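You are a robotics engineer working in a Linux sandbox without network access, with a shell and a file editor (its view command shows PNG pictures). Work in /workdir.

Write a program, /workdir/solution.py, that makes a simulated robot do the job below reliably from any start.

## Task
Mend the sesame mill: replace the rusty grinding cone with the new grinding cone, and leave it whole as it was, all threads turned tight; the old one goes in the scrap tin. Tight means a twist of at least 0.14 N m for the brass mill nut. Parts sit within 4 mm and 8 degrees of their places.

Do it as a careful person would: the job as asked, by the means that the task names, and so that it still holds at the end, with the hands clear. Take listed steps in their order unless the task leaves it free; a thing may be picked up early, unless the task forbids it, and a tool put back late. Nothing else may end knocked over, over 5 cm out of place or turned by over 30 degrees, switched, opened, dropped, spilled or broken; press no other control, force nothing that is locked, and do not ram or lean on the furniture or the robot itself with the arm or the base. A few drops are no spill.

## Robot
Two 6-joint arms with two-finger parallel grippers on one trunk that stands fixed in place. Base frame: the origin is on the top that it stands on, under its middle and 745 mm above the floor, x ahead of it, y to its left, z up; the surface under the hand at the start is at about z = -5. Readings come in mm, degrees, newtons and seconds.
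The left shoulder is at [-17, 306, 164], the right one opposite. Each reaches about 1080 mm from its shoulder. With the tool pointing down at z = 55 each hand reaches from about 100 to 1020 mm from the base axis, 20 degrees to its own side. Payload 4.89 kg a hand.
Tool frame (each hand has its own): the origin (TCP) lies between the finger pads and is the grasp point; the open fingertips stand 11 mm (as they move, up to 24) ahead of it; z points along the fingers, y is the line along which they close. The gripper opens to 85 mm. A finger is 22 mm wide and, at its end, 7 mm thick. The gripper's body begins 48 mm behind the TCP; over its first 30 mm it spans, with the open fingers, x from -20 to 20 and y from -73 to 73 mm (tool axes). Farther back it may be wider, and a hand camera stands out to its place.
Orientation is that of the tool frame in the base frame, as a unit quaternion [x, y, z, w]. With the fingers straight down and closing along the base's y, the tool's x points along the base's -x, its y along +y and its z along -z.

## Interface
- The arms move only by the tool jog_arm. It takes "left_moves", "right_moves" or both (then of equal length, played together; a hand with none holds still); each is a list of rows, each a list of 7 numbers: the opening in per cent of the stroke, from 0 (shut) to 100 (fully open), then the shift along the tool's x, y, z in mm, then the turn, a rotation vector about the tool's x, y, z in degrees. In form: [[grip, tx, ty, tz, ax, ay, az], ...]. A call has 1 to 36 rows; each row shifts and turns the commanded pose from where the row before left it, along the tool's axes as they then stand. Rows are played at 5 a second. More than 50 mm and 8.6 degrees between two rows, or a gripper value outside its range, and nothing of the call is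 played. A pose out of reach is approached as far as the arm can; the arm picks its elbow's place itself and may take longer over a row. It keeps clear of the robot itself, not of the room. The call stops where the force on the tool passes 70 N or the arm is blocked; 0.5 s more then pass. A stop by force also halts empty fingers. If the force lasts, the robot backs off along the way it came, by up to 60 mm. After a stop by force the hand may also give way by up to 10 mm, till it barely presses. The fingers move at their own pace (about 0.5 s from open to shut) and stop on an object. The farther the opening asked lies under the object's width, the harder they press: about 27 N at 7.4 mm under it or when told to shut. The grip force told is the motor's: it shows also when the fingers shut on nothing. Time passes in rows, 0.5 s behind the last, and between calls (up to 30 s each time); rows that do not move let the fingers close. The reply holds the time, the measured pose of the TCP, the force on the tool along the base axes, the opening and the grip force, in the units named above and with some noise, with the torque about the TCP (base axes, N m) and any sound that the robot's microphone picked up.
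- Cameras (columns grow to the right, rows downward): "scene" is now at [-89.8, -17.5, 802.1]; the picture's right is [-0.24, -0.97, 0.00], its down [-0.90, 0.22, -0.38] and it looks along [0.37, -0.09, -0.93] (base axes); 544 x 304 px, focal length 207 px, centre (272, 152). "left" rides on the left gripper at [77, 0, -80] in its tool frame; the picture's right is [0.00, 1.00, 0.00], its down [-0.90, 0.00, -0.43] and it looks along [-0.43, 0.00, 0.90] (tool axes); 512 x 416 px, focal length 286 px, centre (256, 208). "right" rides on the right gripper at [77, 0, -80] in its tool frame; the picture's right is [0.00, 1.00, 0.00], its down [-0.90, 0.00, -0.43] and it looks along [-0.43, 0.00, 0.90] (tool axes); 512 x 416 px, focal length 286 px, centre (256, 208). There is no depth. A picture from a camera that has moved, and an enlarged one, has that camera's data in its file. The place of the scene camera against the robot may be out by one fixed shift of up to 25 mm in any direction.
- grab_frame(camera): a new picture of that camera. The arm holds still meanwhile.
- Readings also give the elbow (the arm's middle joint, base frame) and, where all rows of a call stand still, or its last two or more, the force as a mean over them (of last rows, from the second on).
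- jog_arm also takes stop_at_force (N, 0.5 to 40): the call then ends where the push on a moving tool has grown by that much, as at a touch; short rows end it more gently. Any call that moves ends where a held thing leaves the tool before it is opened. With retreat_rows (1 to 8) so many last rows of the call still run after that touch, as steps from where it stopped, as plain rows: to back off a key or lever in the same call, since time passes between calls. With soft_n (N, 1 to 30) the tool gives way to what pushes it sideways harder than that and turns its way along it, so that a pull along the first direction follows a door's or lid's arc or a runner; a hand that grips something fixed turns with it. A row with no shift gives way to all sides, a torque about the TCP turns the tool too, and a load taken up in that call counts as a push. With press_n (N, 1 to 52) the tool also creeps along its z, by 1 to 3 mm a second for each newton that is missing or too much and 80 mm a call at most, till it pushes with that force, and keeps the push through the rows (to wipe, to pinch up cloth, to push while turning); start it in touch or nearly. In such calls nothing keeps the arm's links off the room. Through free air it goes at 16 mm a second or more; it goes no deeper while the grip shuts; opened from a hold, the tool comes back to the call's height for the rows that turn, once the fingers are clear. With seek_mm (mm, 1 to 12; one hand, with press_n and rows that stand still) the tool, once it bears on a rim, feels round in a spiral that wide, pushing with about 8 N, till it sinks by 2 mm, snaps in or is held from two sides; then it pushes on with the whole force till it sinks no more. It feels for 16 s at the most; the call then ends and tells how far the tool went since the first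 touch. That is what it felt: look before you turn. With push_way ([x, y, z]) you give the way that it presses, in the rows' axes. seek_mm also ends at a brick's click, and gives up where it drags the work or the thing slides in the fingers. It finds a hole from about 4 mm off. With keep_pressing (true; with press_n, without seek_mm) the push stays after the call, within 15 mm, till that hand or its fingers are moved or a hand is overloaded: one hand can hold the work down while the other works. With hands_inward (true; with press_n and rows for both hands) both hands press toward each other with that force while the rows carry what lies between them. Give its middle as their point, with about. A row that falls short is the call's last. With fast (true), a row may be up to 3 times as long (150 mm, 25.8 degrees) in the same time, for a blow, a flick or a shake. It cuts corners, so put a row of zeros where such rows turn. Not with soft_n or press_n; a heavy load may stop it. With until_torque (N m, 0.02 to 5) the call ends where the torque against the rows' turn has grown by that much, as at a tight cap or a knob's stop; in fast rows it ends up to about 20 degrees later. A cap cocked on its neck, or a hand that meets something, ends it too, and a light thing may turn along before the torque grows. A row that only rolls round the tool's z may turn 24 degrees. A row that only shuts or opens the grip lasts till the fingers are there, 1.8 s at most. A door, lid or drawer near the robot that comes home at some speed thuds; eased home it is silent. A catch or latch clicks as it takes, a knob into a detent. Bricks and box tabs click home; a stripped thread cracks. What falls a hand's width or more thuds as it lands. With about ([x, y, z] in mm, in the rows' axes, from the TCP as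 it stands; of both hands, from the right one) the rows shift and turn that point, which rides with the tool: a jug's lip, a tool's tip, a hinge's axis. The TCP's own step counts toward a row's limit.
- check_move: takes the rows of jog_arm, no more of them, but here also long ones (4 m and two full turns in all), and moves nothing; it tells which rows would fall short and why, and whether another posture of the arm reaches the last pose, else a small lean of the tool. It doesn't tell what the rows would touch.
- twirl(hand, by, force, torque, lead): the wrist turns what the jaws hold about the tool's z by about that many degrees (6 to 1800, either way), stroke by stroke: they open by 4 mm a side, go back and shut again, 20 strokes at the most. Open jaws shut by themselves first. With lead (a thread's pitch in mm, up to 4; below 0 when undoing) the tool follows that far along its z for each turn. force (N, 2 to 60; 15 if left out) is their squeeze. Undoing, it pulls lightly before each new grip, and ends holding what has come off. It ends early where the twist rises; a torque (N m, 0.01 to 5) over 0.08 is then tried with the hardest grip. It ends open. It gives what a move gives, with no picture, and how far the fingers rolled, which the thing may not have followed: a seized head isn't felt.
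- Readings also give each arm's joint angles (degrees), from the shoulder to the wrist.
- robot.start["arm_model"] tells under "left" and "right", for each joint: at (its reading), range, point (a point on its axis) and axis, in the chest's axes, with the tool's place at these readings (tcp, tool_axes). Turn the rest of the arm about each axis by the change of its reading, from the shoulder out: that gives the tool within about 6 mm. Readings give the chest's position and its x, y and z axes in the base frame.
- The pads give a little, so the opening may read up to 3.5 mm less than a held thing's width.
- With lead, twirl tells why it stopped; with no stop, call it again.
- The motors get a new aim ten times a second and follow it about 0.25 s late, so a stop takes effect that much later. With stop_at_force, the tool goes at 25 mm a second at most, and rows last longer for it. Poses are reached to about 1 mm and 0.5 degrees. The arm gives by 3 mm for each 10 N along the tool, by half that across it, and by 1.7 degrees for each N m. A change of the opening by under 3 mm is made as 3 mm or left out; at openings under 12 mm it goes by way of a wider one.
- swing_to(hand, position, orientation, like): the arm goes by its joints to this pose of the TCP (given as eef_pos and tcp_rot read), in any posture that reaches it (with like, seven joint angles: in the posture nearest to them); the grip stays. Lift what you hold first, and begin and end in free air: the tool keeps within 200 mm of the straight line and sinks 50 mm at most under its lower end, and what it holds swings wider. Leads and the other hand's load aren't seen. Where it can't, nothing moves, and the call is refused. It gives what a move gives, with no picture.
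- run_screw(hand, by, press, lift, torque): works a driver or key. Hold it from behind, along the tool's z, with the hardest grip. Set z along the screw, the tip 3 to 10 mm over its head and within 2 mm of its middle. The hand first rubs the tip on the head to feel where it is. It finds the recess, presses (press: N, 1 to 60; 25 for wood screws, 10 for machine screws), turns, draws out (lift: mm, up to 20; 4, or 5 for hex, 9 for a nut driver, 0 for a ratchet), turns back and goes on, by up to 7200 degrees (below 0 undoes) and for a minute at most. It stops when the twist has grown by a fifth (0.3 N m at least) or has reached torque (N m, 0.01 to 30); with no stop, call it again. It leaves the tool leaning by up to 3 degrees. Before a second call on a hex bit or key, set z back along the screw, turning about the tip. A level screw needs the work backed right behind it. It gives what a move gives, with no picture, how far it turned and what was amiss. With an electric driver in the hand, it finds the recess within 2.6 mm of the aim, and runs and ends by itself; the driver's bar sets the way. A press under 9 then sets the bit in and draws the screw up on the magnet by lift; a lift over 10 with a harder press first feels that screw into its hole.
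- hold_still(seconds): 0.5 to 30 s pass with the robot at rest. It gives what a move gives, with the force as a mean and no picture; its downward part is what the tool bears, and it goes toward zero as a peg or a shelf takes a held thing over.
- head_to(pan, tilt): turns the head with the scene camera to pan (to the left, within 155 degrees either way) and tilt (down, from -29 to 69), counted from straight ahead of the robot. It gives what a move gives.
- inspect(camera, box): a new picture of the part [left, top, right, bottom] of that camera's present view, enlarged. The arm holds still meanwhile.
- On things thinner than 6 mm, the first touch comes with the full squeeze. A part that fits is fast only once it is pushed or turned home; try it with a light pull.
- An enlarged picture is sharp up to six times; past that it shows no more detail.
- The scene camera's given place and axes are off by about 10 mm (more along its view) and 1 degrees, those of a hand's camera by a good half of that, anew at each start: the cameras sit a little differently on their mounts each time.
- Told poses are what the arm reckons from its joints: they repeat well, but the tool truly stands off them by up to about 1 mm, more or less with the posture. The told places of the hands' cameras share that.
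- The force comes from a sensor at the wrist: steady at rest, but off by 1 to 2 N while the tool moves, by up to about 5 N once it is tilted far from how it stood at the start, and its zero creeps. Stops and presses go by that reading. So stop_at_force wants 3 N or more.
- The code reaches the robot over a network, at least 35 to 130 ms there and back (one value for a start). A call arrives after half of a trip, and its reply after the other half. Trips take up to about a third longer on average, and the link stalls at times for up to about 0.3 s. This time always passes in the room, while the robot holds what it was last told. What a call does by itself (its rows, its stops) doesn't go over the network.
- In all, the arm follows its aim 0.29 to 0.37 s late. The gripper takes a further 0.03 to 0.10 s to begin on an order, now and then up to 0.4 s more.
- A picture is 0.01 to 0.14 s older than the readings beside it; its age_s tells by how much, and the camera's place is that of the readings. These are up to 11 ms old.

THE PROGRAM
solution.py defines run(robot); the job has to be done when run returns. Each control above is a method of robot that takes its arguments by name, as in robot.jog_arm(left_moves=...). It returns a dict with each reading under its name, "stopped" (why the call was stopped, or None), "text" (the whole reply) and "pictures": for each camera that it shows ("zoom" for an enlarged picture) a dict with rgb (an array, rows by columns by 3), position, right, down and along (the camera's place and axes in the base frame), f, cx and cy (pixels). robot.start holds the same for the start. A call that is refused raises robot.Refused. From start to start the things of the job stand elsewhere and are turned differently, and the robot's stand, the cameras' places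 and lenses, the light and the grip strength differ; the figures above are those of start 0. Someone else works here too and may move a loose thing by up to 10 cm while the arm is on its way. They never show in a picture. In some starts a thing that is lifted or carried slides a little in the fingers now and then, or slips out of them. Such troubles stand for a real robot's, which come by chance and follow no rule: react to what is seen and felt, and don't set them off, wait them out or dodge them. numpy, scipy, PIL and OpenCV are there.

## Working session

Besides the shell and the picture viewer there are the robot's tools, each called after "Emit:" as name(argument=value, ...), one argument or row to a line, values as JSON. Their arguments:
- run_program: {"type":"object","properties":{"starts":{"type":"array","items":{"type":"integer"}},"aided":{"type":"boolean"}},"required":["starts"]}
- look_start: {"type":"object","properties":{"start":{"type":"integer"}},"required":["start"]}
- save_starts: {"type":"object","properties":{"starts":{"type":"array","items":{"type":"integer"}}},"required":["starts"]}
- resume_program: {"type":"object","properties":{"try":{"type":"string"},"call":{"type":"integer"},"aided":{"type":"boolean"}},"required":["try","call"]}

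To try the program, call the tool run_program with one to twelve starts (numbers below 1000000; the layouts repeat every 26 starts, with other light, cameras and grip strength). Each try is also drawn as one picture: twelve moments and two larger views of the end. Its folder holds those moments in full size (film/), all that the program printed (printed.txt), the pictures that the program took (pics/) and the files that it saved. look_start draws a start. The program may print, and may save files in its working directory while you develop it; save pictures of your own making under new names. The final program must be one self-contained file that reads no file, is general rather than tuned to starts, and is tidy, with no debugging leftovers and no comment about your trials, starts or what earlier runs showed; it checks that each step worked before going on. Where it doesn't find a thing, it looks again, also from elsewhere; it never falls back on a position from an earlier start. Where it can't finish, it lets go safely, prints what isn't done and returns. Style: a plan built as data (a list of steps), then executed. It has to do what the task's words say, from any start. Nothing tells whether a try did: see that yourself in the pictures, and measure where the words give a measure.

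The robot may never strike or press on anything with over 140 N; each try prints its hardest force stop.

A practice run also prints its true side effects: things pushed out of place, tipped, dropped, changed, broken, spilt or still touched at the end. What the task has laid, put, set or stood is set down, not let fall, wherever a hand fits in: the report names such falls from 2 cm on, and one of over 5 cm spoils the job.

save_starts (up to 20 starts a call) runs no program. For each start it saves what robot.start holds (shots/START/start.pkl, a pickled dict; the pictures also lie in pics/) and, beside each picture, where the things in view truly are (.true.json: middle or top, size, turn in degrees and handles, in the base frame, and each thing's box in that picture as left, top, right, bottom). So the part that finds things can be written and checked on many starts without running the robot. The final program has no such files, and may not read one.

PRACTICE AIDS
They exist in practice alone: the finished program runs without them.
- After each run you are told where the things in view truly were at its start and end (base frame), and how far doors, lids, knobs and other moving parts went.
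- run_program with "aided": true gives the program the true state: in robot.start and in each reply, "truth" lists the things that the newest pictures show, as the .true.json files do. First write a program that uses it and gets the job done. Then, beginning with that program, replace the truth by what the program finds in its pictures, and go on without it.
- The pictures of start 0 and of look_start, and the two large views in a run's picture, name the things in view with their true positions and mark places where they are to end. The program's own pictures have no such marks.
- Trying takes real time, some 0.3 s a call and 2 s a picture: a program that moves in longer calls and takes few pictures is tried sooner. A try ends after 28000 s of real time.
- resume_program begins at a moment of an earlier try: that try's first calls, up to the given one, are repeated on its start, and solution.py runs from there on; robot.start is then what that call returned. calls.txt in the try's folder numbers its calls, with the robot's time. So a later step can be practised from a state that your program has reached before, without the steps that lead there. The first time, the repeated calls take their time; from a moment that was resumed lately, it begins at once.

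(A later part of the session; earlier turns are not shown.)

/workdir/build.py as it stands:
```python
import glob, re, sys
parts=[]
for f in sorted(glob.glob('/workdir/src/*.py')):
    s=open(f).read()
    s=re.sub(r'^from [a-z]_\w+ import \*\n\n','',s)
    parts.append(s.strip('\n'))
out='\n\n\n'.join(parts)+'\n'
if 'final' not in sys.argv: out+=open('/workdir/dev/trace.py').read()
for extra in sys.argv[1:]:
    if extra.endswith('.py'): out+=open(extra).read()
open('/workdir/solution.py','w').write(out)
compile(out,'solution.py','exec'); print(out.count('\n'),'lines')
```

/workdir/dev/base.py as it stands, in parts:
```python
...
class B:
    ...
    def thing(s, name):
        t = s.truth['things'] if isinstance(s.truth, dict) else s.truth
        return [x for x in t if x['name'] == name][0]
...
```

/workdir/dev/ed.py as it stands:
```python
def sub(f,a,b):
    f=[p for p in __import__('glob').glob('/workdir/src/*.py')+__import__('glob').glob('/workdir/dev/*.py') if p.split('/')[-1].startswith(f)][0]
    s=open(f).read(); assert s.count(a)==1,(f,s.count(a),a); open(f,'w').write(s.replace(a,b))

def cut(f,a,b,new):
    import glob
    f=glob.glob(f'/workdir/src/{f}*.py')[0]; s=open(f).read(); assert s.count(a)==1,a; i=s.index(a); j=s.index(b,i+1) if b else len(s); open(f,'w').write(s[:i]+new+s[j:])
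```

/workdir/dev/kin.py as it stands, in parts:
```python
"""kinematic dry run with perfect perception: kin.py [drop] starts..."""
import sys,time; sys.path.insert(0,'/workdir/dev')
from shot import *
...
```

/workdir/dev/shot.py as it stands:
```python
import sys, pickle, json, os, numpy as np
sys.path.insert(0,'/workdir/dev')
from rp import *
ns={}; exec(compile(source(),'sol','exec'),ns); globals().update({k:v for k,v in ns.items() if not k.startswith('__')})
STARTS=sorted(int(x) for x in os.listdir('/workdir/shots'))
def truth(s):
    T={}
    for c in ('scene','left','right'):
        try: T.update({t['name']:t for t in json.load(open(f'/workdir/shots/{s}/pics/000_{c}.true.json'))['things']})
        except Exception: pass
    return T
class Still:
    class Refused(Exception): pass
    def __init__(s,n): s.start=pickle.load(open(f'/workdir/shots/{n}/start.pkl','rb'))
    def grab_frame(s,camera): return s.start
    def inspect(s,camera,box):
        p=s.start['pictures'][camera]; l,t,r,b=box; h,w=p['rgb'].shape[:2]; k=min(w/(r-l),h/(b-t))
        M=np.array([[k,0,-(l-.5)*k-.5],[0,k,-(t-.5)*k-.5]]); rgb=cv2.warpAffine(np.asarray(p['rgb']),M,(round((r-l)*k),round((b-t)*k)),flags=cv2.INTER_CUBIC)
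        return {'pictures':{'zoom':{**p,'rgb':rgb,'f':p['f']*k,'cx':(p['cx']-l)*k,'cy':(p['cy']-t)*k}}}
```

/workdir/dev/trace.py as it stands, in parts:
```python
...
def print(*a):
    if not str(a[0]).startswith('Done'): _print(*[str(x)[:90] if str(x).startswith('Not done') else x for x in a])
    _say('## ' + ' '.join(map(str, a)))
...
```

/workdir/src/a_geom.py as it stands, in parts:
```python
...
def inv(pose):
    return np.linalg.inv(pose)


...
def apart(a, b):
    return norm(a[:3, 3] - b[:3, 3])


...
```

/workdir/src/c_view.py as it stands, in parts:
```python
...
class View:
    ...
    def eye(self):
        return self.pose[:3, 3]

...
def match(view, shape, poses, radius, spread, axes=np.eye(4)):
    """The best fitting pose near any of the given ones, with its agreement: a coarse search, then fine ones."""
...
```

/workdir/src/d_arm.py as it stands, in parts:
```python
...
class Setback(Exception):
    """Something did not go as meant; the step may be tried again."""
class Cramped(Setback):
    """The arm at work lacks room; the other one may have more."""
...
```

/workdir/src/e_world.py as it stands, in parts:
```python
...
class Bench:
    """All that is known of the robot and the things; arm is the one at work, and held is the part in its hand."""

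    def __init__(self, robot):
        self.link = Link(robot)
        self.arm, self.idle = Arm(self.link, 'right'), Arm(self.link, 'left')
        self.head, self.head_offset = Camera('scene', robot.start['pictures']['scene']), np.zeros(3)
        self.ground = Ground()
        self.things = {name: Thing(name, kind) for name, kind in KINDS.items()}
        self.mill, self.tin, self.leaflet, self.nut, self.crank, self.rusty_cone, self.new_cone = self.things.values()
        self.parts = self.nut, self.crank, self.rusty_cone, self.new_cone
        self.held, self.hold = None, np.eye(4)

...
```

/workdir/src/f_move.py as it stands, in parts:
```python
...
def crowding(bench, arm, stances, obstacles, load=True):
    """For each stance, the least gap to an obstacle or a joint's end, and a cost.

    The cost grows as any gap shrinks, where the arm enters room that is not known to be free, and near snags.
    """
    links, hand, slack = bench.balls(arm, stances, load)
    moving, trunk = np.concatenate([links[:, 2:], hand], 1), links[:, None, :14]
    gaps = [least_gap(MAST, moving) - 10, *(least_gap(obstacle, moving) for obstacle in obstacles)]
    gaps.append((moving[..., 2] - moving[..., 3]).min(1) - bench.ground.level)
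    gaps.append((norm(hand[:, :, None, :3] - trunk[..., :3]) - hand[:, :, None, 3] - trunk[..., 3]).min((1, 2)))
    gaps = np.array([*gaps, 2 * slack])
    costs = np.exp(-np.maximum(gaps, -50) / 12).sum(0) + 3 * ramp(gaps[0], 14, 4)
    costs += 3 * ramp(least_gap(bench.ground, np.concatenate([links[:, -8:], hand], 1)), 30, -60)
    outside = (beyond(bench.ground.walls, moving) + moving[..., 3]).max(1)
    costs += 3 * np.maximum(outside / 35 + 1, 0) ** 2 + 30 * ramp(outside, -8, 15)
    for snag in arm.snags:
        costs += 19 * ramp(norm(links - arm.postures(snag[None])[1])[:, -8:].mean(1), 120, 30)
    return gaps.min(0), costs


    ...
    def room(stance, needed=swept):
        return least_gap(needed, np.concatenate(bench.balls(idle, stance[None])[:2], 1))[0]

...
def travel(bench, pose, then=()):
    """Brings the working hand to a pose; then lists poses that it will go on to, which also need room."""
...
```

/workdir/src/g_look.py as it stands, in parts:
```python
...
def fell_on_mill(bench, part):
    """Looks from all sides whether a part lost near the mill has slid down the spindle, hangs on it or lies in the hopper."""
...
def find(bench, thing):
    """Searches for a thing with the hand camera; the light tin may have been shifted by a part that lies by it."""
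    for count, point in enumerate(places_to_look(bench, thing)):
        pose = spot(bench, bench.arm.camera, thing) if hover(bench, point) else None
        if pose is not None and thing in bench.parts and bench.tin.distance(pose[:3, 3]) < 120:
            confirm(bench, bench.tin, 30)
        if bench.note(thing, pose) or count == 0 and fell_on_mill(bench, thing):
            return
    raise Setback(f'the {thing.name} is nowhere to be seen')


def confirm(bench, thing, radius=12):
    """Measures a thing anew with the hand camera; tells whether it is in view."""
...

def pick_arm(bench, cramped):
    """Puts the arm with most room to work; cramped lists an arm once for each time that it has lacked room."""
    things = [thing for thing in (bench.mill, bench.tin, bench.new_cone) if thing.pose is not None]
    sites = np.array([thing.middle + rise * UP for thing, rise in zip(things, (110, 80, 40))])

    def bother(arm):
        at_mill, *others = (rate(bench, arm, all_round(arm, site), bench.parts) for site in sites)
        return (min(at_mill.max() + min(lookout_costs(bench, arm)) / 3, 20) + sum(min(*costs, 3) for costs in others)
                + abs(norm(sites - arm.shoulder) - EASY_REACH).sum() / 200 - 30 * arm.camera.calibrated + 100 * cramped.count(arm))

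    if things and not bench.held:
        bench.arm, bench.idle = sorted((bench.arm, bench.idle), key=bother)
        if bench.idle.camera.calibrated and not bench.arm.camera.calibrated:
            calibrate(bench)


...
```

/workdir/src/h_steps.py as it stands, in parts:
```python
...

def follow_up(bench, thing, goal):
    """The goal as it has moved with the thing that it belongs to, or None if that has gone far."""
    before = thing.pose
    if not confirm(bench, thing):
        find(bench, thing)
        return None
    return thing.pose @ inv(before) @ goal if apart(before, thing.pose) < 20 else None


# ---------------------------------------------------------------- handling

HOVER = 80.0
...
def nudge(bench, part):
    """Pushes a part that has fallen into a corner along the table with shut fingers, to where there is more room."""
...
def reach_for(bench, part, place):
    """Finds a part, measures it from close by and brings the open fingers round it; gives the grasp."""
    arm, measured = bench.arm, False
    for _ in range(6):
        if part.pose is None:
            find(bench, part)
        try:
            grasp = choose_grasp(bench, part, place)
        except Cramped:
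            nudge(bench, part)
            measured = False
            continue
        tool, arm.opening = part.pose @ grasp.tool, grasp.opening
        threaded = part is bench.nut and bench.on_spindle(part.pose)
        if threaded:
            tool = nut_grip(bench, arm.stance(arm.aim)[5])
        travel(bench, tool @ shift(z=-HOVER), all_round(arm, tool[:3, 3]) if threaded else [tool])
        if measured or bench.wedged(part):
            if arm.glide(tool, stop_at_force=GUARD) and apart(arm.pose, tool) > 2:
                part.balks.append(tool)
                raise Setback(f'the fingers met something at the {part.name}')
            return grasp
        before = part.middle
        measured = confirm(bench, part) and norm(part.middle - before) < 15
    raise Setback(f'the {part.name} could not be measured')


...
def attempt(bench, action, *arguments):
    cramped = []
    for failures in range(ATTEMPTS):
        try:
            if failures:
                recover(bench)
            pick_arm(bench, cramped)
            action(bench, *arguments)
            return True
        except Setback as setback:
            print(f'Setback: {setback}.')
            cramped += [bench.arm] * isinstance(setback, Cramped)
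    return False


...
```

```bash
cd /workdir && python - <<'E'
import sys; sys.path.insert(0,'/workdir/dev')
from ed import *
sub('f_',"- trunk[..., 3]).min((1, 2)))","- trunk[..., 3]).min((1, 2)) - 33)")
sub('h_','''        except Cramped:
            nudge(bench, part)
''','''        except Cramped:
            if not bench.cramped:
                raise
            nudge(bench, part)
''')
sub('h_',"raise Setback(f'the {part.name} could not be measured')","raise Cramped(f'the {part.name} could not be measured')")
sub('g_','''fell_on_mill(bench, thing):
            return
    raise Setback(''','''fell_on_mill(bench, thing):
            return
    raise Cramped(''')
sub('h_','''    cramped = []
''','''    bench.cramped = []
''')
sub('h_','pick_arm(bench, cramped)','pick_arm(bench)')
sub('h_','            cramped += [','            bench.cramped += [')
sub('g_','''def pick_arm(bench, cramped):
    """Puts the arm with most room to work; cramped lists an arm once for each time that it has lacked room."""''','''def pick_arm(bench):
    """Puts the arm with most room to work."""''')
sub('g_','''EASY_REACH).sum() / 200 - 30 * arm.camera.calibrated + 100 * cramped.count(arm))''','''EASY_REACH).sum() / 200
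                - 30 * arm.camera.calibrated + 100 * bench.cramped.count(arm))''')
sub('e_','''    """All that is known of the robot and the things; arm is the one at work, and held is the part in its hand."""''','''    """All that is known of the robot and the things; arm is the one at work, and held is the part in its hand.

    cramped lists an arm once for each time that it has lacked room in the present step.
    """''')
sub('e_','self.held, self.hold = None, np.eye(4)','self.held, self.hold, self.cramped = None, np.eye(4), []')
E
(OMP_NUM_THREADS=1 python dev/kin.py > /tmp/kin_a.txt 2>&1;  SEED=2000 OMP_NUM_THREADS=1 python dev/kin.py drop > /tmp/kin_b.txt 2>&1; echo end >> /tmp/kin_b.txt ) & sleep 5; cd /workdir; cat src/a_geom.py | sed -n 1,60p
```

```text
from collections import namedtuple
from contextlib import suppress
from functools import lru_cache
from itertools import compress, product

import cv2
import numpy as np
from scipy import ndimage
from scipy.optimize import least_squares
from scipy.spatial import ConvexHull
from scipy.spatial.distance import cdist
from scipy.spatial.transform import Rotation


# ---------------------------------------------------------------- poses (4 x 4, mm, degrees)

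def shift(x=0.0, y=0.0, z=0.0):
    pose = np.eye(4)
    pose[:3, 3] = x, y, z
    return pose


def turn(x=0.0, y=0.0, z=0.0):
    pose = np.eye(4)
    pose[:3, :3] = cv2.Rodrigues(np.radians([float(x), float(y), float(z)]))[0]
    return pose


def inv(pose):
    return np.linalg.inv(pose)


def apply(pose, points):
    return np.asarray(points, float) @ pose[:3, :3].T + pose[:3, 3]


def rotvec(pose):
    return Rotation.from_matrix(pose[:3, :3]).as_rotvec(degrees=True)


def yaw_of(pose):
    return np.degrees(np.arctan2(pose[1, 0], pose[0, 0]))


def tilt_of(pose):
    return np.degrees(np.arccos(np.clip(pose[2, 2], -1, 1)))


def wrap(angle, period=360.0):
    return (angle + period / 2) % period - period / 2


def norm(vectors):
    return np.linalg.norm(vectors, axis=-1)


def apart(a, b):
    return norm(a[:3, 3] - b[:3, 3])
```

```bash
sleep 575; cat /tmp/kin_a.txt | cut -c1-150
```

```text
(0, 0) n0 206s cpu25 Lnu0/0 Lne15/15 
(1, 0) n0 181s cpu33 Lnu0/0 Lru15/15 
(2, 0) n0 175s cpu27 Lnu0/0 
(3, 0) n0 186s cpu21 Lnu0/0 Lru15/15 
(4, 0) n0 188s cpu34 Lnu0/0 
(5, 0) n0 183s cpu24 Lnu0/0 
(6, 0) n0 194s cpu28 Lnu0/0 
(7, 0) n0 180s cpu23 Rnu0/0 Rru15/15 
(8, 0) n0 178s cpu30 Lnu0/0 
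(9, 0) n0 184s cpu32 Lnu0/0 
(10, 0) n0 183s cpu26 Lnu0/0 Lcr15/15 
(11, 0) n0 181s cpu29 Rnu0/0 Rru15/15 
(12, 0) n0 190s cpu27 Rnu0/0 
(13, 0) n0 182s cpu30 Lnu0/0 
(14, 0) n0 189s cpu29 Rnu0/0 Rru15/15 
(15, 0) n0 180s cpu34 Rnu0/0 Rru15/15 
(16, 0) n0 181s cpu26 Lnu0/0 
(17, 0) n0 235s cpu43 Lne75/24 Lne60/60 
(18, 0) n0 188s cpu36 Lnu0/0 
(19, 0) n0 179s cpu30 Rnu0/0 Rru15/15 
(20, 0) n0 178s cpu36 Rnu0/0 
(21, 0) n0 171s cpu37 Lnu0/0 
(22, 0) n0 209s cpu38 Rnu0/0 Rne15/15 
(23, 0) n0 175s cpu34 Lnu0/0 
(24, 0) n0 183s cpu43 Lnu0/0 
(25, 0) n0 181s cpu41 Lnu0/0 
(29, 0) n0 209s cpu28 Lnu0/0 Lru15/15 
(33, 0) n0 178s cpu28 Rnu0/0 Rru15/15 
(38, 0) n0 189s cpu29 Rnu0/0 
(39, 0) n0 183s cpu32 Lnu0/0 
(40, 0) n0 190s cpu30 Rnu0/0 Rru15/15 
(41, 0) n0 183s cpu42 Rnu0/0 Rru15/15 
(42, 0) n0 185s cpu29 Lnu0/0 
(43, 0) n0 247s cpu40 Lne105/5 Lne45/45 Lnu15/15 
(46, 0) n0 182s cpu42 Rnu0/0 
```

```bash
cd /workdir; python build.py; sleep 570; tail -n +36 /tmp/kin_a.txt | cut -c1-150; wc -l /tmp/kin_b.txt; grep "Setback\|Trace\|Error" /tmp/kin_b.txt
```

```text
2080 lines
(48, 0) n0 199s cpu39 Rnu0/0 Rne15/15 
(52, 0) n0 204s cpu28 Lnu0/0 Lne15/15 
(64, 0) n0 193s cpu29 Rnu0/0 
(69, 0) n0 238s cpu33 Lne60/60 Lnu15/15 
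(95, 0) n0 188s cpu31 Rnu0/0 Rru15/15 
(121, 0) n0 208s cpu37 Lne30/30 
(147, 0) n0 231s cpu36 Lne90/10 Lne60/60 
(173, 0) n0 193s cpu29 Lnu0/0 
21 /tmp/kin_b.txt
(6, 2007) n0 510s cpu40 Lnu0/0 <rus[ 230 -310] r4> Lru45/45 ['Not done: put the rusty cone in the scrap tin', 'Setback: the rusty cone would not go in the s']
(16, 2017) n0 503s cpu48 Lnu0/0 <rus[345  50] r4> Lru45/45 ['Not done: put the rusty cone in the scrap tin', 'Setback: the rusty cone would not go in the s']
```

```bash
while ! grep -q ^end /tmp/kin_b.txt; do sleep 5; done; wc -l /tmp/kin_b.txt; grep "Setback\|Trace\|Error" /tmp/kin_b.txt
```

```text
44 /tmp/kin_b.txt
(6, 2007) n0 510s cpu40 Lnu0/0 <rus[ 230 -310] r4> Lru45/45 ['Not done: put the rusty cone in the scrap tin', 'Setback: the rusty cone would not go in the s']
(16, 2017) n0 503s cpu48 Lnu0/0 <rus[345  50] r4> Lru45/45 ['Not done: put the rusty cone in the scrap tin', 'Setback: the rusty cone would not go in the s']
(22, 2023) n0 639s cpu69 Rnu0/0 <rus[ 225 -205] r1> Rru120/20 Rru45/45 ['Not done: put the rusty cone in the scrap tin', 'Setback: the rusty cone would not go in the s']
(40, 2041) n0 294s cpu43 Rnu0/0 Rru15/15 <new[ 10 150] r4> Lne90/10 Lne60/60 ['Setback: the left arm cannot get out of the w']
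(43, 2044) n0 304s cpu43 Lne105/5 Lne45/45 <nut[435 -50] r1> Rnu60/60 Lnu15/15 ['Setback: the hand has no room to take the nut']
(147, 2148) n0 283s cpu39 Lne90/10 Lne60/60 <nut[ 290 -245] r1> Lnu90/0 Lnu60/60 ['Setback: the left arm has no clear way.']
```

```bash
cd /workdir && python - <<'E'
import sys; sys.path.insert(0,'/workdir/dev')
from ed import *
cut('h_','def follow_up','# -------','''def follow_up(bench, thing, goal):
    """The goal as it has moved with the thing that it belongs to, or None if that has gone far."""
    before, station = thing.pose, bench.arm.aim
    if not confirm(bench, thing):
        find(bench, thing)
        if apart(before, thing.pose) < 20:
            travel(bench, station)
    return thing.pose @ inv(before) @ goal if apart(before, thing.pose) < 20 else None


''')
E
OMP_NUM_THREADS=1 python dev/kin.py 6:2007 16:2017 22:2023; python build.py
```

```text
(6, 2007) n0 217s cpu31 Lnu0/0 <rus[ 230 -310] r4> Lru45/45 
(16, 2017) n0 203s cpu26 Lnu0/0 <rus[345  50] r4> Lru45/45 
(22, 2023) n0 272s cpu42 Rnu0/0 <rus[ 225 -205] r1> Rru120/20 Rru45/45 Rne15/15 
2081 lines
```

Emit:
run_program(
  starts=[219,220,221,222,223,224,225,226,227,228,229,230],
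  aided=true,
)

```text
start 219: the program ran to its end; ended at 591 s after 313 calls; force stops 0; side effects: none; picture: runs/037_start219/film.png
truly, at the start (base frame, mm): sesame mill middle [209.0, 183.0, 91.0], turned -55.0 degrees; new grinding cone middle [275.0, -48.0, 41.0], turned -98.0 degrees; mill crank middle [234.0, 147.0, 179.0], turned -55.0 degrees; brass mill nut middle [209.0, 183.0, 183.0], turned -55.0 degrees; rusty grinding cone middle [209.0, 183.0, 125.0], turned -55.0 degrees; scrap tin top [89.0, -185.0, -5.0], turned -108.0 degrees; sesame mill leaflet middle [486.0, 365.0, 124.0], turned -93.0 degrees
truly, at the end (base frame, mm): sesame mill middle [209.0, 183.0, 91.0], turned -55.0 degrees; new grinding cone middle [208.0, 182.0, 125.0], turned -55.0 degrees; mill crank middle [234.0, 147.0, 179.0], turned -55.0 degrees; brass mill nut middle [209.0, 183.0, 183.0], turned -39.0 degrees; rusty grinding cone middle [98.0, -175.0, 45.0], turned -78.0 degrees; scrap tin top [89.0, -185.0, -5.0], turned -108.0 degrees; scrap tin middle [89.0, -185.0, 6.0], turned -108.0 degrees
The nut is tight: 0.23 N m.
calls 313 cpu 92

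start 220: the program ran to its end; ended at 617 s after 326 calls; force stops 0; side effects: none; picture: runs/037_start220/film.png
truly, at the start (base frame, mm): sesame mill middle [178.0, 148.0, 92.0], turned -64.0 degrees; new grinding cone middle [-2.0, -108.0, 43.0], turned -102.0 degrees; mill crank middle [197.0, 108.0, 181.0], turned -64.0 degrees; brass mill nut middle [178.0, 148.0, 185.0], turned -64.0 degrees; rusty grinding cone middle [178.0, 148.0, 126.0], turned -64.0 degrees; scrap tin top [301.0, -125.0, -3.0], turned -100.0 degrees; sesame mill leaflet middle [485.0, 366.0, 126.0], turned -111.0 degrees; scrap tin middle [301.0, -125.0, 8.0], turned -100.0 degrees
truly, at the end (base frame, mm): sesame mill middle [178.0, 148.0, 92.0], turned -64.0 degrees; new grinding cone middle [179.0, 148.0, 126.0], turned -155.0 degrees; mill crank middle [197.0, 108.0, 181.0], turned -65.0 degrees; brass mill nut middle [178.0, 148.0, 185.0], turned -70.0 degrees; rusty grinding cone middle [308.0, -113.0, 47.0], turned -100.0 degrees; scrap tin top [301.0, -124.0, -3.0], turned -100.0 degrees; scrap tin middle [301.0, -124.0, 8.0], turned -100.0 degrees
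The nut is tight: 0.22 N m.
calls 326 cpu 86

start 221: the program ran to its end; ended at 581 s after 321 calls; force stops 0; side effects: none; picture: runs/037_start221/film.png
truly, at the start (base frame, mm): sesame mill middle [183.0, 64.0, 91.0], turned -67.0 degrees; new grinding cone middle [145.0, -153.0, 42.0], turned 37.0 degrees; mill crank middle [199.0, 24.0, 180.0], turned -67.0 degrees; brass mill nut middle [183.0, 64.0, 184.0], turned -67.0 degrees; rusty grinding cone middle [183.0, 64.0, 125.0], turned -67.0 degrees; scrap tin top [7.0, -191.0, -4.0], turned -66.0 degrees; sesame mill leaflet middle [437.0, 222.0, 125.0], turned -85.0 degrees; shed crock middle [509.0, -538.0, 68.0], turned -87.0 degrees
truly, at the end (base frame, mm): sesame mill middle [183.0, 64.0, 91.0], turned -67.0 degrees; new grinding cone middle [183.0, 64.0, 125.0], turned 22.0 degrees; mill crank middle [200.0, 24.0, 180.0], turned -68.0 degrees; brass mill nut middle [183.0, 64.0, 184.0], turned -84.0 degrees; rusty grinding cone middle [7.0, -203.0, 46.0], turned -96.0 degrees; scrap tin top [7.0, -191.0, -4.0], turned -66.0 degrees; scrap tin middle [7.0, -191.0, 7.0], turned -66.0 degrees
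The nut is tight: 0.25 N m.
calls 321 cpu 85

start 222: the program ran to its end; ended at 659 s after 375 calls; force stops 0; side effects: none; picture: runs/037_start222/film.png
truly, at the start (base frame, mm): sesame mill middle [244.0, 197.0, 89.0], turned -142.0 degrees; new grinding cone middle [181.0, -67.0, 40.0], turned 144.0 degrees; mill crank middle [210.0, 170.0, 178.0], turned -142.0 degrees; brass mill nut middle [244.0, 197.0, 182.0], turned -142.0 degrees; rusty grinding cone middle [244.0, 197.0, 123.0], turned -142.0 degrees; scrap tin top [19.0, -154.0, -6.0], turned -80.0 degrees; sesame mill leaflet middle [500.0, 195.0, 123.0], turned -92.0 degrees
truly, at the end (base frame, mm): sesame mill middle [244.0, 197.0, 89.0], turned -142.0 degrees; new grinding cone middle [244.0, 197.0, 123.0], turned 128.0 degrees; mill crank middle [209.0, 170.0, 178.0], turned -142.0 degrees; brass mill nut middle [244.0, 197.0, 182.0], turned -121.0 degrees; rusty grinding cone middle [11.0, -143.0, 44.0], turned -140.0 degrees; scrap tin top [19.0, -154.0, -6.0], turned -80.0 degrees; scrap tin middle [19.0, -154.0, 5.0], turned -80.0 degrees
Setback: the fingers did not close on the nut as they should.
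The nut is tight: 0.24 N m.
calls 375 cpu 95

start 223: the program ran to its end; ended at 580 s after 321 calls; force stops 0; side effects: none; picture: runs/037_start223/film.png
truly, at the start (base frame, mm): sesame mill middle [220.0, 219.0, 95.0], turned -74.0 degrees; new grinding cone middle [193.0, -51.0, 45.0], turned 108.0 degrees; mill crank middle [232.0, 177.0, 183.0], turned -74.0 degrees; brass mill nut middle [220.0, 219.0, 187.0], turned -74.0 degrees; rusty grinding cone middle [220.0, 219.0, 128.0], turned -74.0 degrees; scrap tin top [94.0, -205.0, -1.0], turned -73.0 degrees; sesame mill leaflet middle [510.0, 402.0, 128.0], turned -85.0 degrees
truly, at the end (base frame, mm): sesame mill middle [220.0, 219.0, 95.0], turned -74.0 degrees; new grinding cone middle [220.0, 219.0, 128.0], turned 107.0 degrees; mill crank middle [233.0, 177.0, 183.0], turned -73.0 degrees; brass mill nut middle [220.0, 219.0, 187.0], turned -59.0 degrees; rusty grinding cone middle [95.0, -190.0, 49.0], turned -103.0 degrees; scrap tin top [94.0, -205.0, -1.0], turned -73.0 degrees; scrap tin middle [94.0, -205.0, 10.0], turned -73.0 degrees
The nut is tight: 0.23 N m.
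calls 321 cpu 94

start 224: the program ran to its end; ended at 582 s after 336 calls; force stops 0; side effects: none; picture: runs/037_start224/film.png
truly, at the start (base frame, mm): sesame mill middle [169.0, -155.0, 90.0], turned 134.0 degrees; new grinding cone middle [189.0, 32.0, 41.0], turned 143.0 degrees; mill crank middle [139.0, -124.0, 179.0], turned 134.0 degrees; brass mill nut middle [169.0, -155.0, 183.0], turned 134.0 degrees; rusty grinding cone middle [169.0, -155.0, 124.0], turned 134.0 degrees; scrap tin top [309.0, 270.0, -5.0], turned 87.0 degrees
truly, at the end (base frame, mm): sesame mill middle [169.0, -155.0, 90.0], turned 134.0 degrees; new grinding cone middle [169.0, -155.0, 124.0], turned 135.0 degrees; mill crank middle [138.0, -124.0, 179.0], turned 135.0 degrees; brass mill nut middle [169.0, -155.0, 183.0], turned 142.0 degrees; rusty grinding cone middle [313.0, 257.0, 45.0], turned -152.0 degrees; scrap tin top [309.0, 270.0, -5.0], turned 87.0 degrees; scrap tin middle [309.0, 270.0, 6.0], turned 87.0 degrees
The nut is tight: 0.23 N m.
calls 336 cpu 92

start 225: the program ran to its end; ended at 982 s after 504 calls; force stops 0; side effects: none; picture: runs/037_start225/film.png
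truly, at the start (base frame, mm): sesame mill middle [276.0, 89.0, 98.0], turned -3.0 degrees; new grinding cone middle [108.0, -86.0, 17.0], turned -95.0 degrees; mill crank middle [319.0, 80.0, 186.0], turned -12.0 degrees; brass mill nut middle [276.0, 89.0, 190.0], turned -3.0 degrees; rusty grinding cone middle [277.0, 90.0, 131.0], turned -12.0 degrees; scrap tin top [150.0, -196.0, 2.0], turned -105.0 degrees; sesame mill leaflet middle [472.0, 255.0, 131.0], turned -92.0 degrees
truly, at the end (base frame, mm): sesame mill middle [276.0, 89.0, 98.0], turned -4.0 degrees; new grinding cone middle [276.0, 90.0, 131.0], turned -4.0 degrees; mill crank middle [319.0, 87.0, 186.0], turned -4.0 degrees; brass mill nut middle [276.0, 89.0, 190.0], turned -7.0 degrees; rusty grinding cone middle [142.0, -207.0, 52.0], turned -46.0 degrees; scrap tin top [149.0, -197.0, 2.0], turned -105.0 degrees; scrap tin middle [149.0, -197.0, 13.0], turned -105.0 degrees
Setback: the fingers met something at the new cone.
Setback: stopped in row 4 (left hand): the held thing left the tool; the commanded pose is now the measured one.
Setback: stopped in row 3 (left hand): the held thing left the tool; the commanded pose is now the measured one.
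Setback: stopped in row 11 (left hand): the held thing left the tool; the commanded pose is now the measured one.
Setback: stopped in row 5 (left hand): the held thing left the tool; the commanded pose is now the measured one.
Setback: stopped in row 6 (left hand): the held thing left the tool; the commanded pose is now the measured one.
The nut is tight: 0.23 N m.
calls 504 cpu 278

start 226: the program ran to its end; ended at 607 s after 321 calls; force stops 0; side effects: none; picture: runs/037_start226/film.png
truly, at the start (base frame, mm): sesame mill middle [221.0, 100.0, 92.0], turned -42.0 degrees; new grinding cone middle [230.0, -133.0, 43.0], turned 147.0 degrees; mill crank middle [253.0, 71.0, 181.0], turned -42.0 degrees; brass mill nut middle [221.0, 100.0, 185.0], turned -42.0 degrees; rusty grinding cone middle [221.0, 100.0, 126.0], turned -42.0 degrees; scrap tin top [188.0, -275.0, -3.0], turned -79.0 degrees; sesame mill leaflet middle [539.0, 247.0, 126.0], turned -95.0 degrees; shed crock middle [538.0, -539.0, 69.0], turned -93.0 degrees
truly, at the end (base frame, mm): sesame mill middle [221.0, 100.0, 92.0], turned -42.0 degrees; new grinding cone middle [222.0, 100.0, 126.0], turned 138.0 degrees; mill crank middle [254.0, 71.0, 181.0], turned -42.0 degrees; brass mill nut middle [221.0, 100.0, 185.0], turned 7.0 degrees; rusty grinding cone middle [181.0, -264.0, 47.0], turned -79.0 degrees; scrap tin middle [188.0, -275.0, 8.0], turned -79.0 degrees
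The nut is tight: 0.22 N m.
calls 321 cpu 101

start 227: the program ran to its end; ended at 562 s after 322 calls; force stops 0; side effects: none; picture: runs/037_start227/film.png
truly, at the start (base frame, mm): sesame mill middle [197.0, 173.0, 91.0], turned -107.0 degrees; new grinding cone middle [367.0, -109.0, 42.0], turned 111.0 degrees; mill crank middle [185.0, 132.0, 180.0], turned -107.0 degrees; brass mill nut middle [197.0, 173.0, 184.0], turned -107.0 degrees; rusty grinding cone middle [197.0, 173.0, 125.0], turned -107.0 degrees; scrap tin top [78.0, -154.0, -4.0], turned -68.0 degrees; sesame mill leaflet middle [458.0, 269.0, 125.0], turned -73.0 degrees
truly, at the end (base frame, mm): sesame mill middle [197.0, 173.0, 91.0], turned -107.0 degrees; new grinding cone middle [198.0, 173.0, 125.0], turned 162.0 degrees; mill crank middle [184.0, 132.0, 180.0], turned -108.0 degrees; brass mill nut middle [197.0, 173.0, 184.0], turned -98.0 degrees; rusty grinding cone middle [78.0, -142.0, 46.0], turned -8.0 degrees; scrap tin top [78.0, -154.0, -4.0], turned -68.0 degrees; scrap tin middle [78.0, -154.0, 7.0], turned -68.0 degrees
The nut is tight: 0.22 N m.
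calls 322 cpu 92

start 228: the program ran to its end; ended at 599 s after 333 calls; force stops 0; side effects: none; picture: runs/037_start228/film.png
truly, at the start (base frame, mm): sesame mill middle [203.0, 141.0, 96.0], turned -73.0 degrees; new grinding cone middle [272.0, -17.0, 46.0], turned 125.0 degrees; mill crank middle [216.0, 99.0, 184.0], turned -73.0 degrees; brass mill nut middle [203.0, 141.0, 188.0], turned -73.0 degrees; rusty grinding cone middle [203.0, 141.0, 129.0], turned -73.0 degrees; scrap tin top [150.0, -84.0, 0.0], turned -90.0 degrees; sesame mill leaflet middle [446.0, 400.0, 129.0], turned -99.0 degrees
truly, at the end (base frame, mm): sesame mill middle [203.0, 141.0, 96.0], turned -73.0 degrees; new grinding cone middle [203.0, 141.0, 129.0], turned 107.0 degrees; mill crank middle [216.0, 99.0, 184.0], turned -73.0 degrees; brass mill nut middle [203.0, 141.0, 188.0], turned -34.0 degrees; rusty grinding cone middle [155.0, -95.0, 50.0], turned -90.0 degrees; scrap tin top [150.0, -84.0, 0.0], turned -90.0 degrees; scrap tin middle [150.0, -84.0, 11.0], turned -90.0 degrees
The nut is tight: 0.23 N m.
calls 333 cpu 106

start 229: the program ran to its end; ended at 569 s after 330 calls; force stops 0; side effects: none; picture: runs/037_start229/film.png
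truly, at the start (base frame, mm): sesame mill middle [184.0, 54.0, 97.0], turned -136.0 degrees; new grinding cone middle [220.0, -111.0, 48.0], turned 106.0 degrees; mill crank middle [153.0, 24.0, 185.0], turned -136.0 degrees; brass mill nut middle [184.0, 54.0, 190.0], turned -136.0 degrees; rusty grinding cone middle [184.0, 54.0, 131.0], turned -136.0 degrees; scrap tin top [85.0, -220.0, 2.0], turned -113.0 degrees; sesame mill leaflet middle [485.0, 359.0, 130.0], turned -97.0 degrees
truly, at the end (base frame, mm): sesame mill middle [184.0, 55.0, 97.0], turned -136.0 degrees; new grinding cone middle [185.0, 54.0, 131.0], turned 134.0 degrees; mill crank middle [153.0, 24.0, 185.0], turned -136.0 degrees; brass mill nut middle [184.0, 55.0, 190.0], turned -144.0 degrees; rusty grinding cone middle [84.0, -207.0, 52.0], turned -173.0 degrees; scrap tin top [85.0, -220.0, 2.0], turned -113.0 degrees; scrap tin middle [85.0, -220.0, 13.0], turned -113.0 degrees
The nut is tight: 0.22 N m.
calls 330 cpu 93

start 230: the program ran to its end; ended at 615 s after 352 calls; force stops 0; side effects: none; picture: runs/037_start230/film.png
truly, at the start (base frame, mm): sesame mill middle [146.0, 156.0, 95.0], turned -72.0 degrees; new grinding cone middle [100.0, -195.0, 45.0], turned -120.0 degrees; mill crank middle [159.0, 114.0, 183.0], turned -72.0 degrees; brass mill nut middle [146.0, 156.0, 187.0], turned -72.0 degrees; rusty grinding cone middle [146.0, 155.0, 128.0], turned -72.0 degrees; scrap tin top [180.0, -67.0, -1.0], turned -25.0 degrees; sesame mill leaflet middle [391.0, 354.0, 128.0], turned -98.0 degrees
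truly, at the end (base frame, mm): sesame mill middle [146.0, 156.0, 95.0], turned -72.0 degrees; new grinding cone middle [146.0, 155.0, 128.0], turned -161.0 degrees; mill crank middle [160.0, 114.0, 183.0], turned -71.0 degrees; brass mill nut middle [146.0, 156.0, 187.0], turned -52.0 degrees; rusty grinding cone middle [172.0, -57.0, 49.0], turned -85.0 degrees; scrap tin top [180.0, -67.0, -1.0], turned -25.0 degrees; scrap tin middle [180.0, -67.0, 10.0], turned -25.0 degrees
The nut is tight: 0.22 N m.
calls 352 cpu 98
```

```bash
cd /workdir && grep -c "leant" runs/037*/log.txt | grep -v ":0"; grep -n "##\|choose_grasp\|let_go\|STOP\|TRUE new\|measure_hold" runs/037_start225/log.txt | cut -c1-170 | sed 's/  */ /g' | head -75
```

```text
3: TRUE new grinding cone ([108.0, -86.0, 17.0], -95.0, 99)
61:## Done: find the mill and the scrap tin.
99:## Done: measure the mill.
111: choose_grasp(new cone, on the table) = [(-14.15 -5.86 14.61 y22.5 t75.0) ..4]
121: choose_grasp(new cone, on the table) = [(-14.15 -5.86 14.61 y22.5 t75.0) ..4]
124: #42 t83.9 jog_ l4 g64 {'stop_at_force': 10.0} [140.8, -77.5, 41.0] F[-0.3, 1.1, 0.8] M[-0.12, -0.03, 0.01] w54.5 f0.2 r-102.4 STOP stopped in row 4 (left hand): 
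125:## Setback: the fingers met something at the new cone.
145: choose_grasp(new cone, on the table) = [(-10.71 -4.43 11.07 y22.5 t60.0) ..4]
155: choose_grasp(new cone, on the table) = [(-10.71 -4.43 11.07 y22.5 t60.0) ..4]
166: TRUE new grinding cone ([108.0, -86.0, 63.0], -94.0, 99)
170: measure_hold() = True hold [15.57 -0.14 4.86] rv [-49.77 0.05]
173: TRUE new grinding cone ([356.0, -220.0, 63.0], -113.0, 100)
177: measure_hold() = True hold [15.54 -0.01 4.69] rv [-49.76 0.03]
179: TRUE new grinding cone ([355.0, -220.0, 63.0], -113.0, 100)
181: TRUE new grinding cone ([355.0, -220.0, 63.0], -112.0, 100)
183: TRUE new grinding cone ([356.0, -220.0, 22.0], -112.0, 100)
185: TRUE new grinding cone ([355.0, -220.0, 22.0], -112.0, 100)
188: TRUE new grinding cone ([355.0, -220.0, 17.0], -111.0, 99)
193:> let_go()
195: TRUE new grinding cone ([355.0, -219.0, 17.0], -111.0, 99)
206: choose_grasp(new cone, on the table) = [(-11.59 -4.81 77.66 y-157.5 t120.0) ..4]
216: choose_grasp(new cone, on the table) = [(-11.77 -4.88 77.62 y-157.5 t120.0) ..4]
222: TRUE new grinding cone ([355.0, -220.0, 17.0], -111.0, 99)
223: #74 t155.0 jog_ l4 g0 [326.7, -219.6, 70.4] F[1.5, 0.5, 0.2] M[-0.1, 0.19, -0.12] w0.0 f23.3 r-117.6 STOP stopped in row 4 (left hand): the held thing left the 
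224: TRUE new grinding cone ([342.0, -219.0, 17.0], -114.0, 99)
225:## Setback: stopped in row 4 (left hand): the held thing left the tool; the commanded pose is now the measured one.
240: choose_grasp(new cone, on the table) = [(-11.77 -4.84 77.63 y-157.5 t120.0) ..4]
250: choose_grasp(new cone, on the table) = [(-11.77 -4.87 77.61 y-157.5 t120.0) ..4]
256: TRUE new grinding cone ([343.0, -220.0, 17.0], -114.0, 99)
258: TRUE new grinding cone ([343.0, -220.0, 63.0], -114.0, 99)
262: measure_hold() = True hold [61.04 0.5 49.74] rv [-49.63 -0.1 ]
264: #86 t187.7 jog_ l36 g0 [314.0, -218.3, 130.2] F[1.2, -0.1, -0.1] M[-0.02, 0.14, -0.06] w0.0 f26.8 r-120.2 STOP stopped in row 3 (left hand): the held thing left
265: TRUE new grinding cone ([282.0, -198.0, 18.0], 91.0, 97)
266:## Setback: stopped in row 3 (left hand): the held thing left the tool; the commanded pose is now the measured one.
269: TRUE new grinding cone ([280.0, -198.0, 17.0], 91.0, 99)
289: choose_grasp(new cone, on the table) = [(-10.71 -4.44 68.89 y22.5 t75.0) ..4]
299: choose_grasp(new cone, on the table) = [(-10.71 -4.44 68.89 y22.5 t75.0) ..4]
305: TRUE new grinding cone ([281.0, -198.0, 17.0], 92.0, 99)
307: TRUE new grinding cone ([280.0, -198.0, 64.0], 92.0, 99)
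310: TRUE new grinding cone ([280.0, -198.0, 64.0], 91.0, 99)
312: measure_hold() = True hold [69.93 0.13 -7.24] rv [-55.27 0.16]
315: TRUE new grinding cone ([345.0, -165.0, 64.0], -176.0, 99)
318: measure_hold() = True hold [69.6 -0.02 -7.14] rv [-55.31 0.09]
322: TRUE new grinding cone ([345.0, -165.0, 22.0], -176.0, 99)
326: TRUE new grinding cone ([345.0, -164.0, 17.0], -176.0, 99)
328: TRUE new grinding cone ([345.0, -164.0, 17.0], -176.0, 100)
330:> let_go()
332: TRUE new grinding cone ([344.0, -164.0, 17.0], -176.0, 99)
343: choose_grasp(new cone, on the table) = [(-12.23 -4.93 77.57 y-157.5 t120.0) ..4]
353: choose_grasp(new cone, on the table) = [(-12.38 -5.00 77.52 y-157.5 t120.0) ..4]
359: TRUE new grinding cone ([345.0, -164.0, 17.0], -176.0, 99)
361: TRUE new grinding cone ([345.0, -164.0, 64.0], -176.0, 99)
365: measure_hold() = True hold [61.35 -0.15 51.07] rv [-49.7 0.38]
367: #119 t263.1 jog_ l27 g0 [365.5, -168.1, 90.9] F[2.4, -0.4, -0.6] M[0.04, 0.21, 0.18] w0.0 f24.1 r38.2 STOP stopped in row 11 (left hand): the held thing left th
368: TRUE new grinding cone ([400.0, -156.0, 17.0], -146.0, 99)
369:## Setback: stopped in row 11 (left hand): the held thing left the tool; the commanded pose is now the measured one.
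389: choose_grasp(new cone, on the table) = [(-11.43 -4.76 71.94 y22.5 t90.0) ..4]
399: choose_grasp(new cone, on the table) = [(-11.41 -4.74 71.94 y22.5 t90.0) ..4]
406: TRUE new grinding cone ([400.0, -156.0, 63.0], -146.0, 99)
410: measure_hold() = True hold [71.97 0.05 12.49] rv [-57.3 -0.04]
413: TRUE new grinding cone ([365.0, -144.0, 63.0], 154.0, 99)
416: measure_hold() = True hold [72.47 0.01 12.33] rv [-57.3 0.07]
419: TRUE new grinding cone ([365.0, -143.0, 63.0], 154.0, 100)
421: TRUE new grinding cone ([365.0, -143.0, 22.0], 154.0, 100)
425: TRUE new grinding cone ([364.0, -143.0, 17.0], 154.0, 99)
428:> let_go()
440: choose_grasp(new cone, on the table) = [(-11.80 -4.83 77.63 y-157.5 t120.0) ..4]
450: choose_grasp(new cone, on the table) = [(-11.95 -4.90 77.59 y-157.5 t120.0) ..4]
457: TRUE new grinding cone ([364.0, -143.0, 64.0], 154.0, 99)
461: measure_hold() = True hold [60.59 0.61 49.49] rv [-49.75 0.05]
463: #151 t330.0 jog_ l30 g0 [356.8, -161.9, 79.0] F[1.6, -0.6, -0.9] M[0.07, 0.11, 0.11] w0.0 f23.5 r-22.5 STOP stopped in row 5 (left hand): the held thing left th
464: TRUE new grinding cone ([354.0, -167.0, 17.0], 150.0, 99)
465:## Setback: stopped in row 5 (left hand): the held thing left the tool; the commanded pose is now the measured one.
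480: choose_grasp(new cone, on the table) = [(-12.32 -4.95 77.55 y-157.5 t120.0) ..4]
490: choose_grasp(new cone, on the table) = [(-12.02 -4.91 77.58 y-157.5 t120.0) ..4]
```

```bash
cd /workdir && sed -n '200,700p' runs/037_start225/log.txt | sed '/Done: have/q' | grep "choose_grasp\|STOP\| l2 g0 \| l4 g0 \|let_go\|measure_hold" | grep -v "w0.0 f[0-9.]* r[-0-9.]*  $" | cut -c1-140 | sed 's/  */ /g' | uniq -w 45; grep -h "left the tool" runs/037_start225/log.txt | cut -c180-400; python dev/rp.py raw 37 225 85 118 150
```

```text
 choose_grasp(new cone, on the table) = [(-11.59 -4.81 77.66 y-157.5 t120.0) ..4]
 #73 t153.5 jog_ l2 g0 [326.5, -220.1, 24.0] F[0.9, -0.1, 1.1] M[-0.08, 0.21, -0.11] w24.0 f32.8 r-117.6 
 #74 t155.0 jog_ l4 g0 [326.7, -219.6, 70.4] F[1.5, 0.5, 0.2] M[-0.1, 0.19, -0.12] w0.0 f23.3 r-117.6 STOP stopped in row 4 (left hand)
 choose_grasp(new cone, on the table) = [(-11.77 -4.84 77.63 y-157.5 t120.0) ..4]
 #83 t183.3 jog_ l2 g0 [314.0, -218.7, 24.5] F[1.5, -0.4, 1.7] M[-0.01, 0.04, -0.09] w24.0 f33.1 r-120.2 
 #84 t184.8 jog_ l4 g0 [314.0, -218.2, 71.1] F[1.2, 0.5, -1.4] M[-0.09, 0.25, -0.11] w24.0 f32.7 r-120.1 
 measure_hold() = True hold [61.04 0.5 49.74] rv [-49.63 -0.1 ]
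 #86 t187.7 jog_ l36 g0 [314.0, -218.3, 130.2] F[1.2, -0.1, -0.1] M[-0.02, 0.14, -0.06] w0.0 f26.8 r-120.2 STOP stopped in row 3 (left 
 choose_grasp(new cone, on the table) = [(-10.71 -4.44 68.89 y22.5 t75.0) ..4]
 #97 t218.0 jog_ l2 g0 [260.1, -197.5, 25.0] F[0.0, 0.2, 0.7] M[-0.02, 0.05, 0.0] w24.0 f32.8 r-124.6 
 #98 t219.4 jog_ l4 g0 [259.9, -197.3, 72.2] F[0.4, 0.2, -2.0] M[-0.01, 0.12, -0.03] w24.0 f33.2 r-124.7 
 measure_hold() = True hold [69.93 0.13 -7.24] rv [-55.27 0.16]
 measure_hold() = True hold [69.6 -0.02 -7.14] rv [-55.31 0.09]
 #104 t229.7 jog_ l2 g0 {'stop_at_force': 10.0} [344.8, -185.1, 30.2] F[-0.2, 0.4, -1.2] M[-0.1, -0.03, -0.01] w24.0 f32.6 r-38.3 
 #107 t233.6 jog_ l4 g0 {'stop_at_force': 10.0} [344.8, -184.8, 25.2] F[0.5, 0.0, 1.0] M[-0.07, 0.11, -0.02] w24.0 f32.3 r-37.8 
> let_go()
 choose_grasp(new cone, on the table) = [(-12.23 -4.93 77.57 y-157.5 t120.0) ..4]
 #116 t257.3 jog_ l2 g0 [344.9, -194.5, 25.4] F[1.8, -1.3, -0.6] M[0.11, 0.25, 0.18] w24.0 f33.2 r-22.2 
 #117 t258.8 jog_ l4 g0 [344.9, -194.1, 72.5] F[1.5, -0.2, -3.3] M[0.03, 0.14, 0.09] w24.0 f33.3 r-22.3 
 measure_hold() = True hold [61.35 -0.15 51.07] rv [-49.7 0.38]
 #119 t263.1 jog_ l27 g0 [365.5, -168.1, 90.9] F[2.4, -0.4, -0.6] M[0.04, 0.21, 0.18] w0.0 f24.1 r38.2 STOP stopped in row 11 (left han
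 choose_grasp(new cone, on the table) = [(-11.43 -4.76 71.94 y22.5 t90.0) ..4]
 #129 t289.5 jog_ l2 g0 [412.8, -176.1, 26.0] F[1.0, 0.1, 1.0] M[-0.02, 0.06, 0.02] w24.0 f32.9 r-12.0 
 #130 t291.0 jog_ l4 g0 [412.4, -175.6, 72.1] F[0.3, -0.1, -2.6] M[-0.03, 0.02, -0.02] w24.0 f32.7 r-12.0 
 measure_hold() = True hold [71.97 0.05 12.49] rv [-57.3 -0.04]
 measure_hold() = True hold [72.47 0.01 12.33] rv [-57.3 0.07]
 #136 t299.3 jog_ l2 g0 {'stop_at_force': 10.0} [353.5, -163.4, 30.5] F[0.9, 0.9, -2.2] M[-0.18, 0.14, 0.01] w24.0 f32.3 r-65.0 
 #139 t303.0 jog_ l4 g0 {'stop_at_force': 10.0} [352.7, -163.8, 26.1] F[1.1, 1.5, 0.9] M[-0.23, 0.12, 0.02] w24.0 f33.3 r-65.2 
> let_go()
 choose_grasp(new cone, on the table) = [(-11.80 -4.83 77.63 y-157.5 t120.0) ..4]
 #148 t325.2 jog_ l2 g0 [349.5, -168.0, 25.1] F[0.7, -0.7, 1.1] M[-0.11, 0.16, 0.05] w24.0 f32.2 r-49.7 
 #149 t326.7 jog_ l4 g0 [349.5, -167.9, 71.8] F[1.9, 0.0, -2.9] M[-0.03, 0.2, 0.1] w24.0 f32.8 r-49.8 
 measure_hold() = True hold [60.59 0.61 49.49] rv [-49.75 0.05]
 #151 t330.0 jog_ l30 g0 [356.8, -161.9, 79.0] F[1.6, -0.6, -0.9] M[0.07, 0.11, 0.11] w0.0 f23.5 r-22.5 STOP stopped in row 5 (left han
 choose_grasp(new cone, on the table) = [(-12.32 -4.95 77.55 y-157.5 t120.0) ..4]
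 #160 t358.8 jog_ l2 g0 [338.7, -190.4, 25.4] F[1.7, 0.1, 0.6] M[-0.18, 0.19, 0.05] w24.0 f32.6 r-51.5 
 #161 t360.2 jog_ l4 g0 [339.0, -190.6, 71.5] F[1.7, -0.1, -2.1] M[-0.08, 0.2, 0.07] w24.0 f32.1 r-51.5 
 measure_hold() = True hold [60.08 -0.33 49.93] rv [-49.65 0.25]
 measure_hold() = False hold [60.08 -0.33 49.93] rv [-49.65 0.25]
 #168 t374.2 jog_ l2 g0 {'stop_at_force': 10.0} [396.5, -125.2, 78.9] F[1.8, -0.8, -0.8] M[-0.08, 0.21, 0.2] w24.0 f32.0 r133.9 
 #171 t377.8 jog_ l4 g0 {'stop_at_force': 10.0} [396.7, -125.4, 78.9] F[2.2, -0.6, 1.0] M[-0.07, 0.2, 0.22] w24.0 f33.2 r133.9 STOP stop
 measure_hold() = False hold [60.08 -0.33 49.93] rv [-49.65 0.25]
> let_go()
manded pose is now the measured one ['stopped in row 4 (left hand): the held thing left the tool; the commanded pose is now the measured one']

e commanded pose is now the measured one ['stopped in row 3 (left hand): the held thing left the tool; the commanded pose is now the measured one']

ommanded pose is now the measured one ['stopped in row 11 (left hand): the held thing left the tool; the commanded pose is now the measured one']

ommanded pose is now the measured one ['stopped in row 5 (left hand): the held thing left the tool; the commanded pose is now the measured one']

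mmanded pose is now the measured one ['stopped in row 6 (left hand): the held thing left the tool; the commanded pose is now the measured one']
```

View /tmp/m.png

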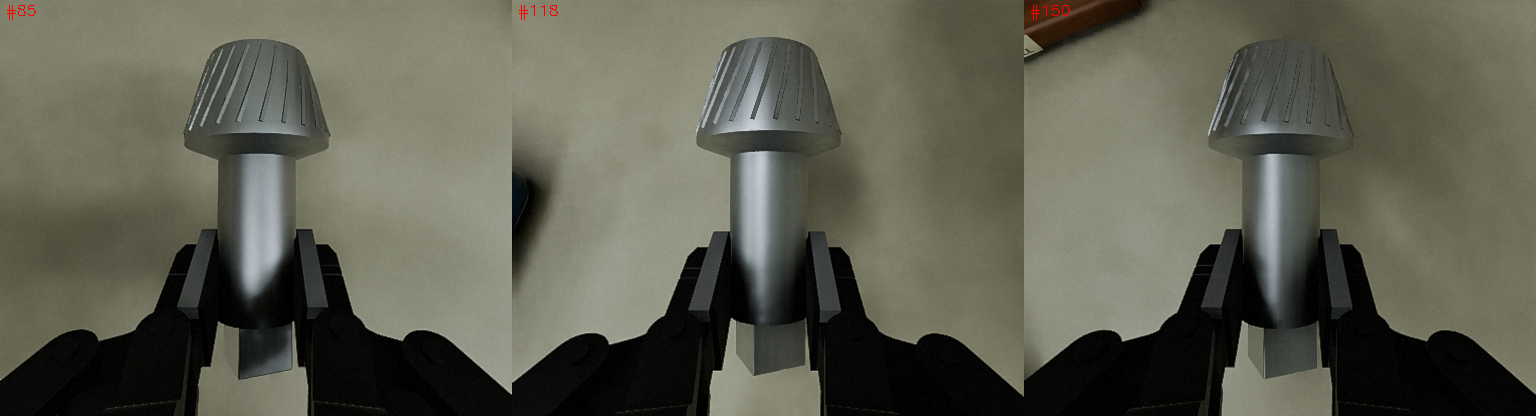

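```bash
cd /workdir && cat > dev/slips.py <<'E'
import glob,re,collections
tot=collections.Counter(); sl=collections.defaultdict(list)
for f in sorted(glob.glob('/workdir/runs/0[2-9]*/log.txt')):
    key=None
    for l in open(f):
        m=re.match(r'  reach_for\(([a-z ]+), .*t([0-9.]+)\)',l)
        if m: key=(m[1].split()[-1],round(float(m[2]))); tot[key]+=1
        if 'STOP' in l and 'left the tool' in l and key:
            last=(key,f.split('/')[-2].replace('_start',':')+l.split()[0]); sl[key].append(last[1])
        elif l.startswith('## DROP') and last and sl[last[0]] and sl[last[0]][-1]==last[1] and last[1].startswith(f.split('/')[-2].replace('_start',':')+'#'): sl[last[0]].pop(); last=None
for k in sorted(tot): print(k,tot[k],sl[k])
E
sed -i 's/^    key=None/    key=last=None/' dev/slips.py; python dev/slips.py
```

```text
('cone', 45) 1 []
('cone', 60) 2 []
('cone', 75) 2 []
('cone', 90) 4 []
('cone', 120) 14 ['037:225#74', '037:225#86', '037:225#119', '037:225#151']
('cone', 135) 2 []
('cone', 165) 18 []
('cone', 180) 62 ['037:225#283']
('crank', 15) 1 []
('crank', 45) 1 []
('crank', 60) 2 []
('crank', 75) 1 []
('crank', 90) 2 []
('crank', 105) 1 []
('crank', 120) 10 []
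('crank', 135) 9 []
('crank', 165) 3 []
('crank', 180) 87 []
('nut', 0) 1 []
('nut', 45) 1 []
('nut', 75) 1 []
('nut', 120) 1 []
('nut', 165) 4 []
('nut', 180) 105 []
```

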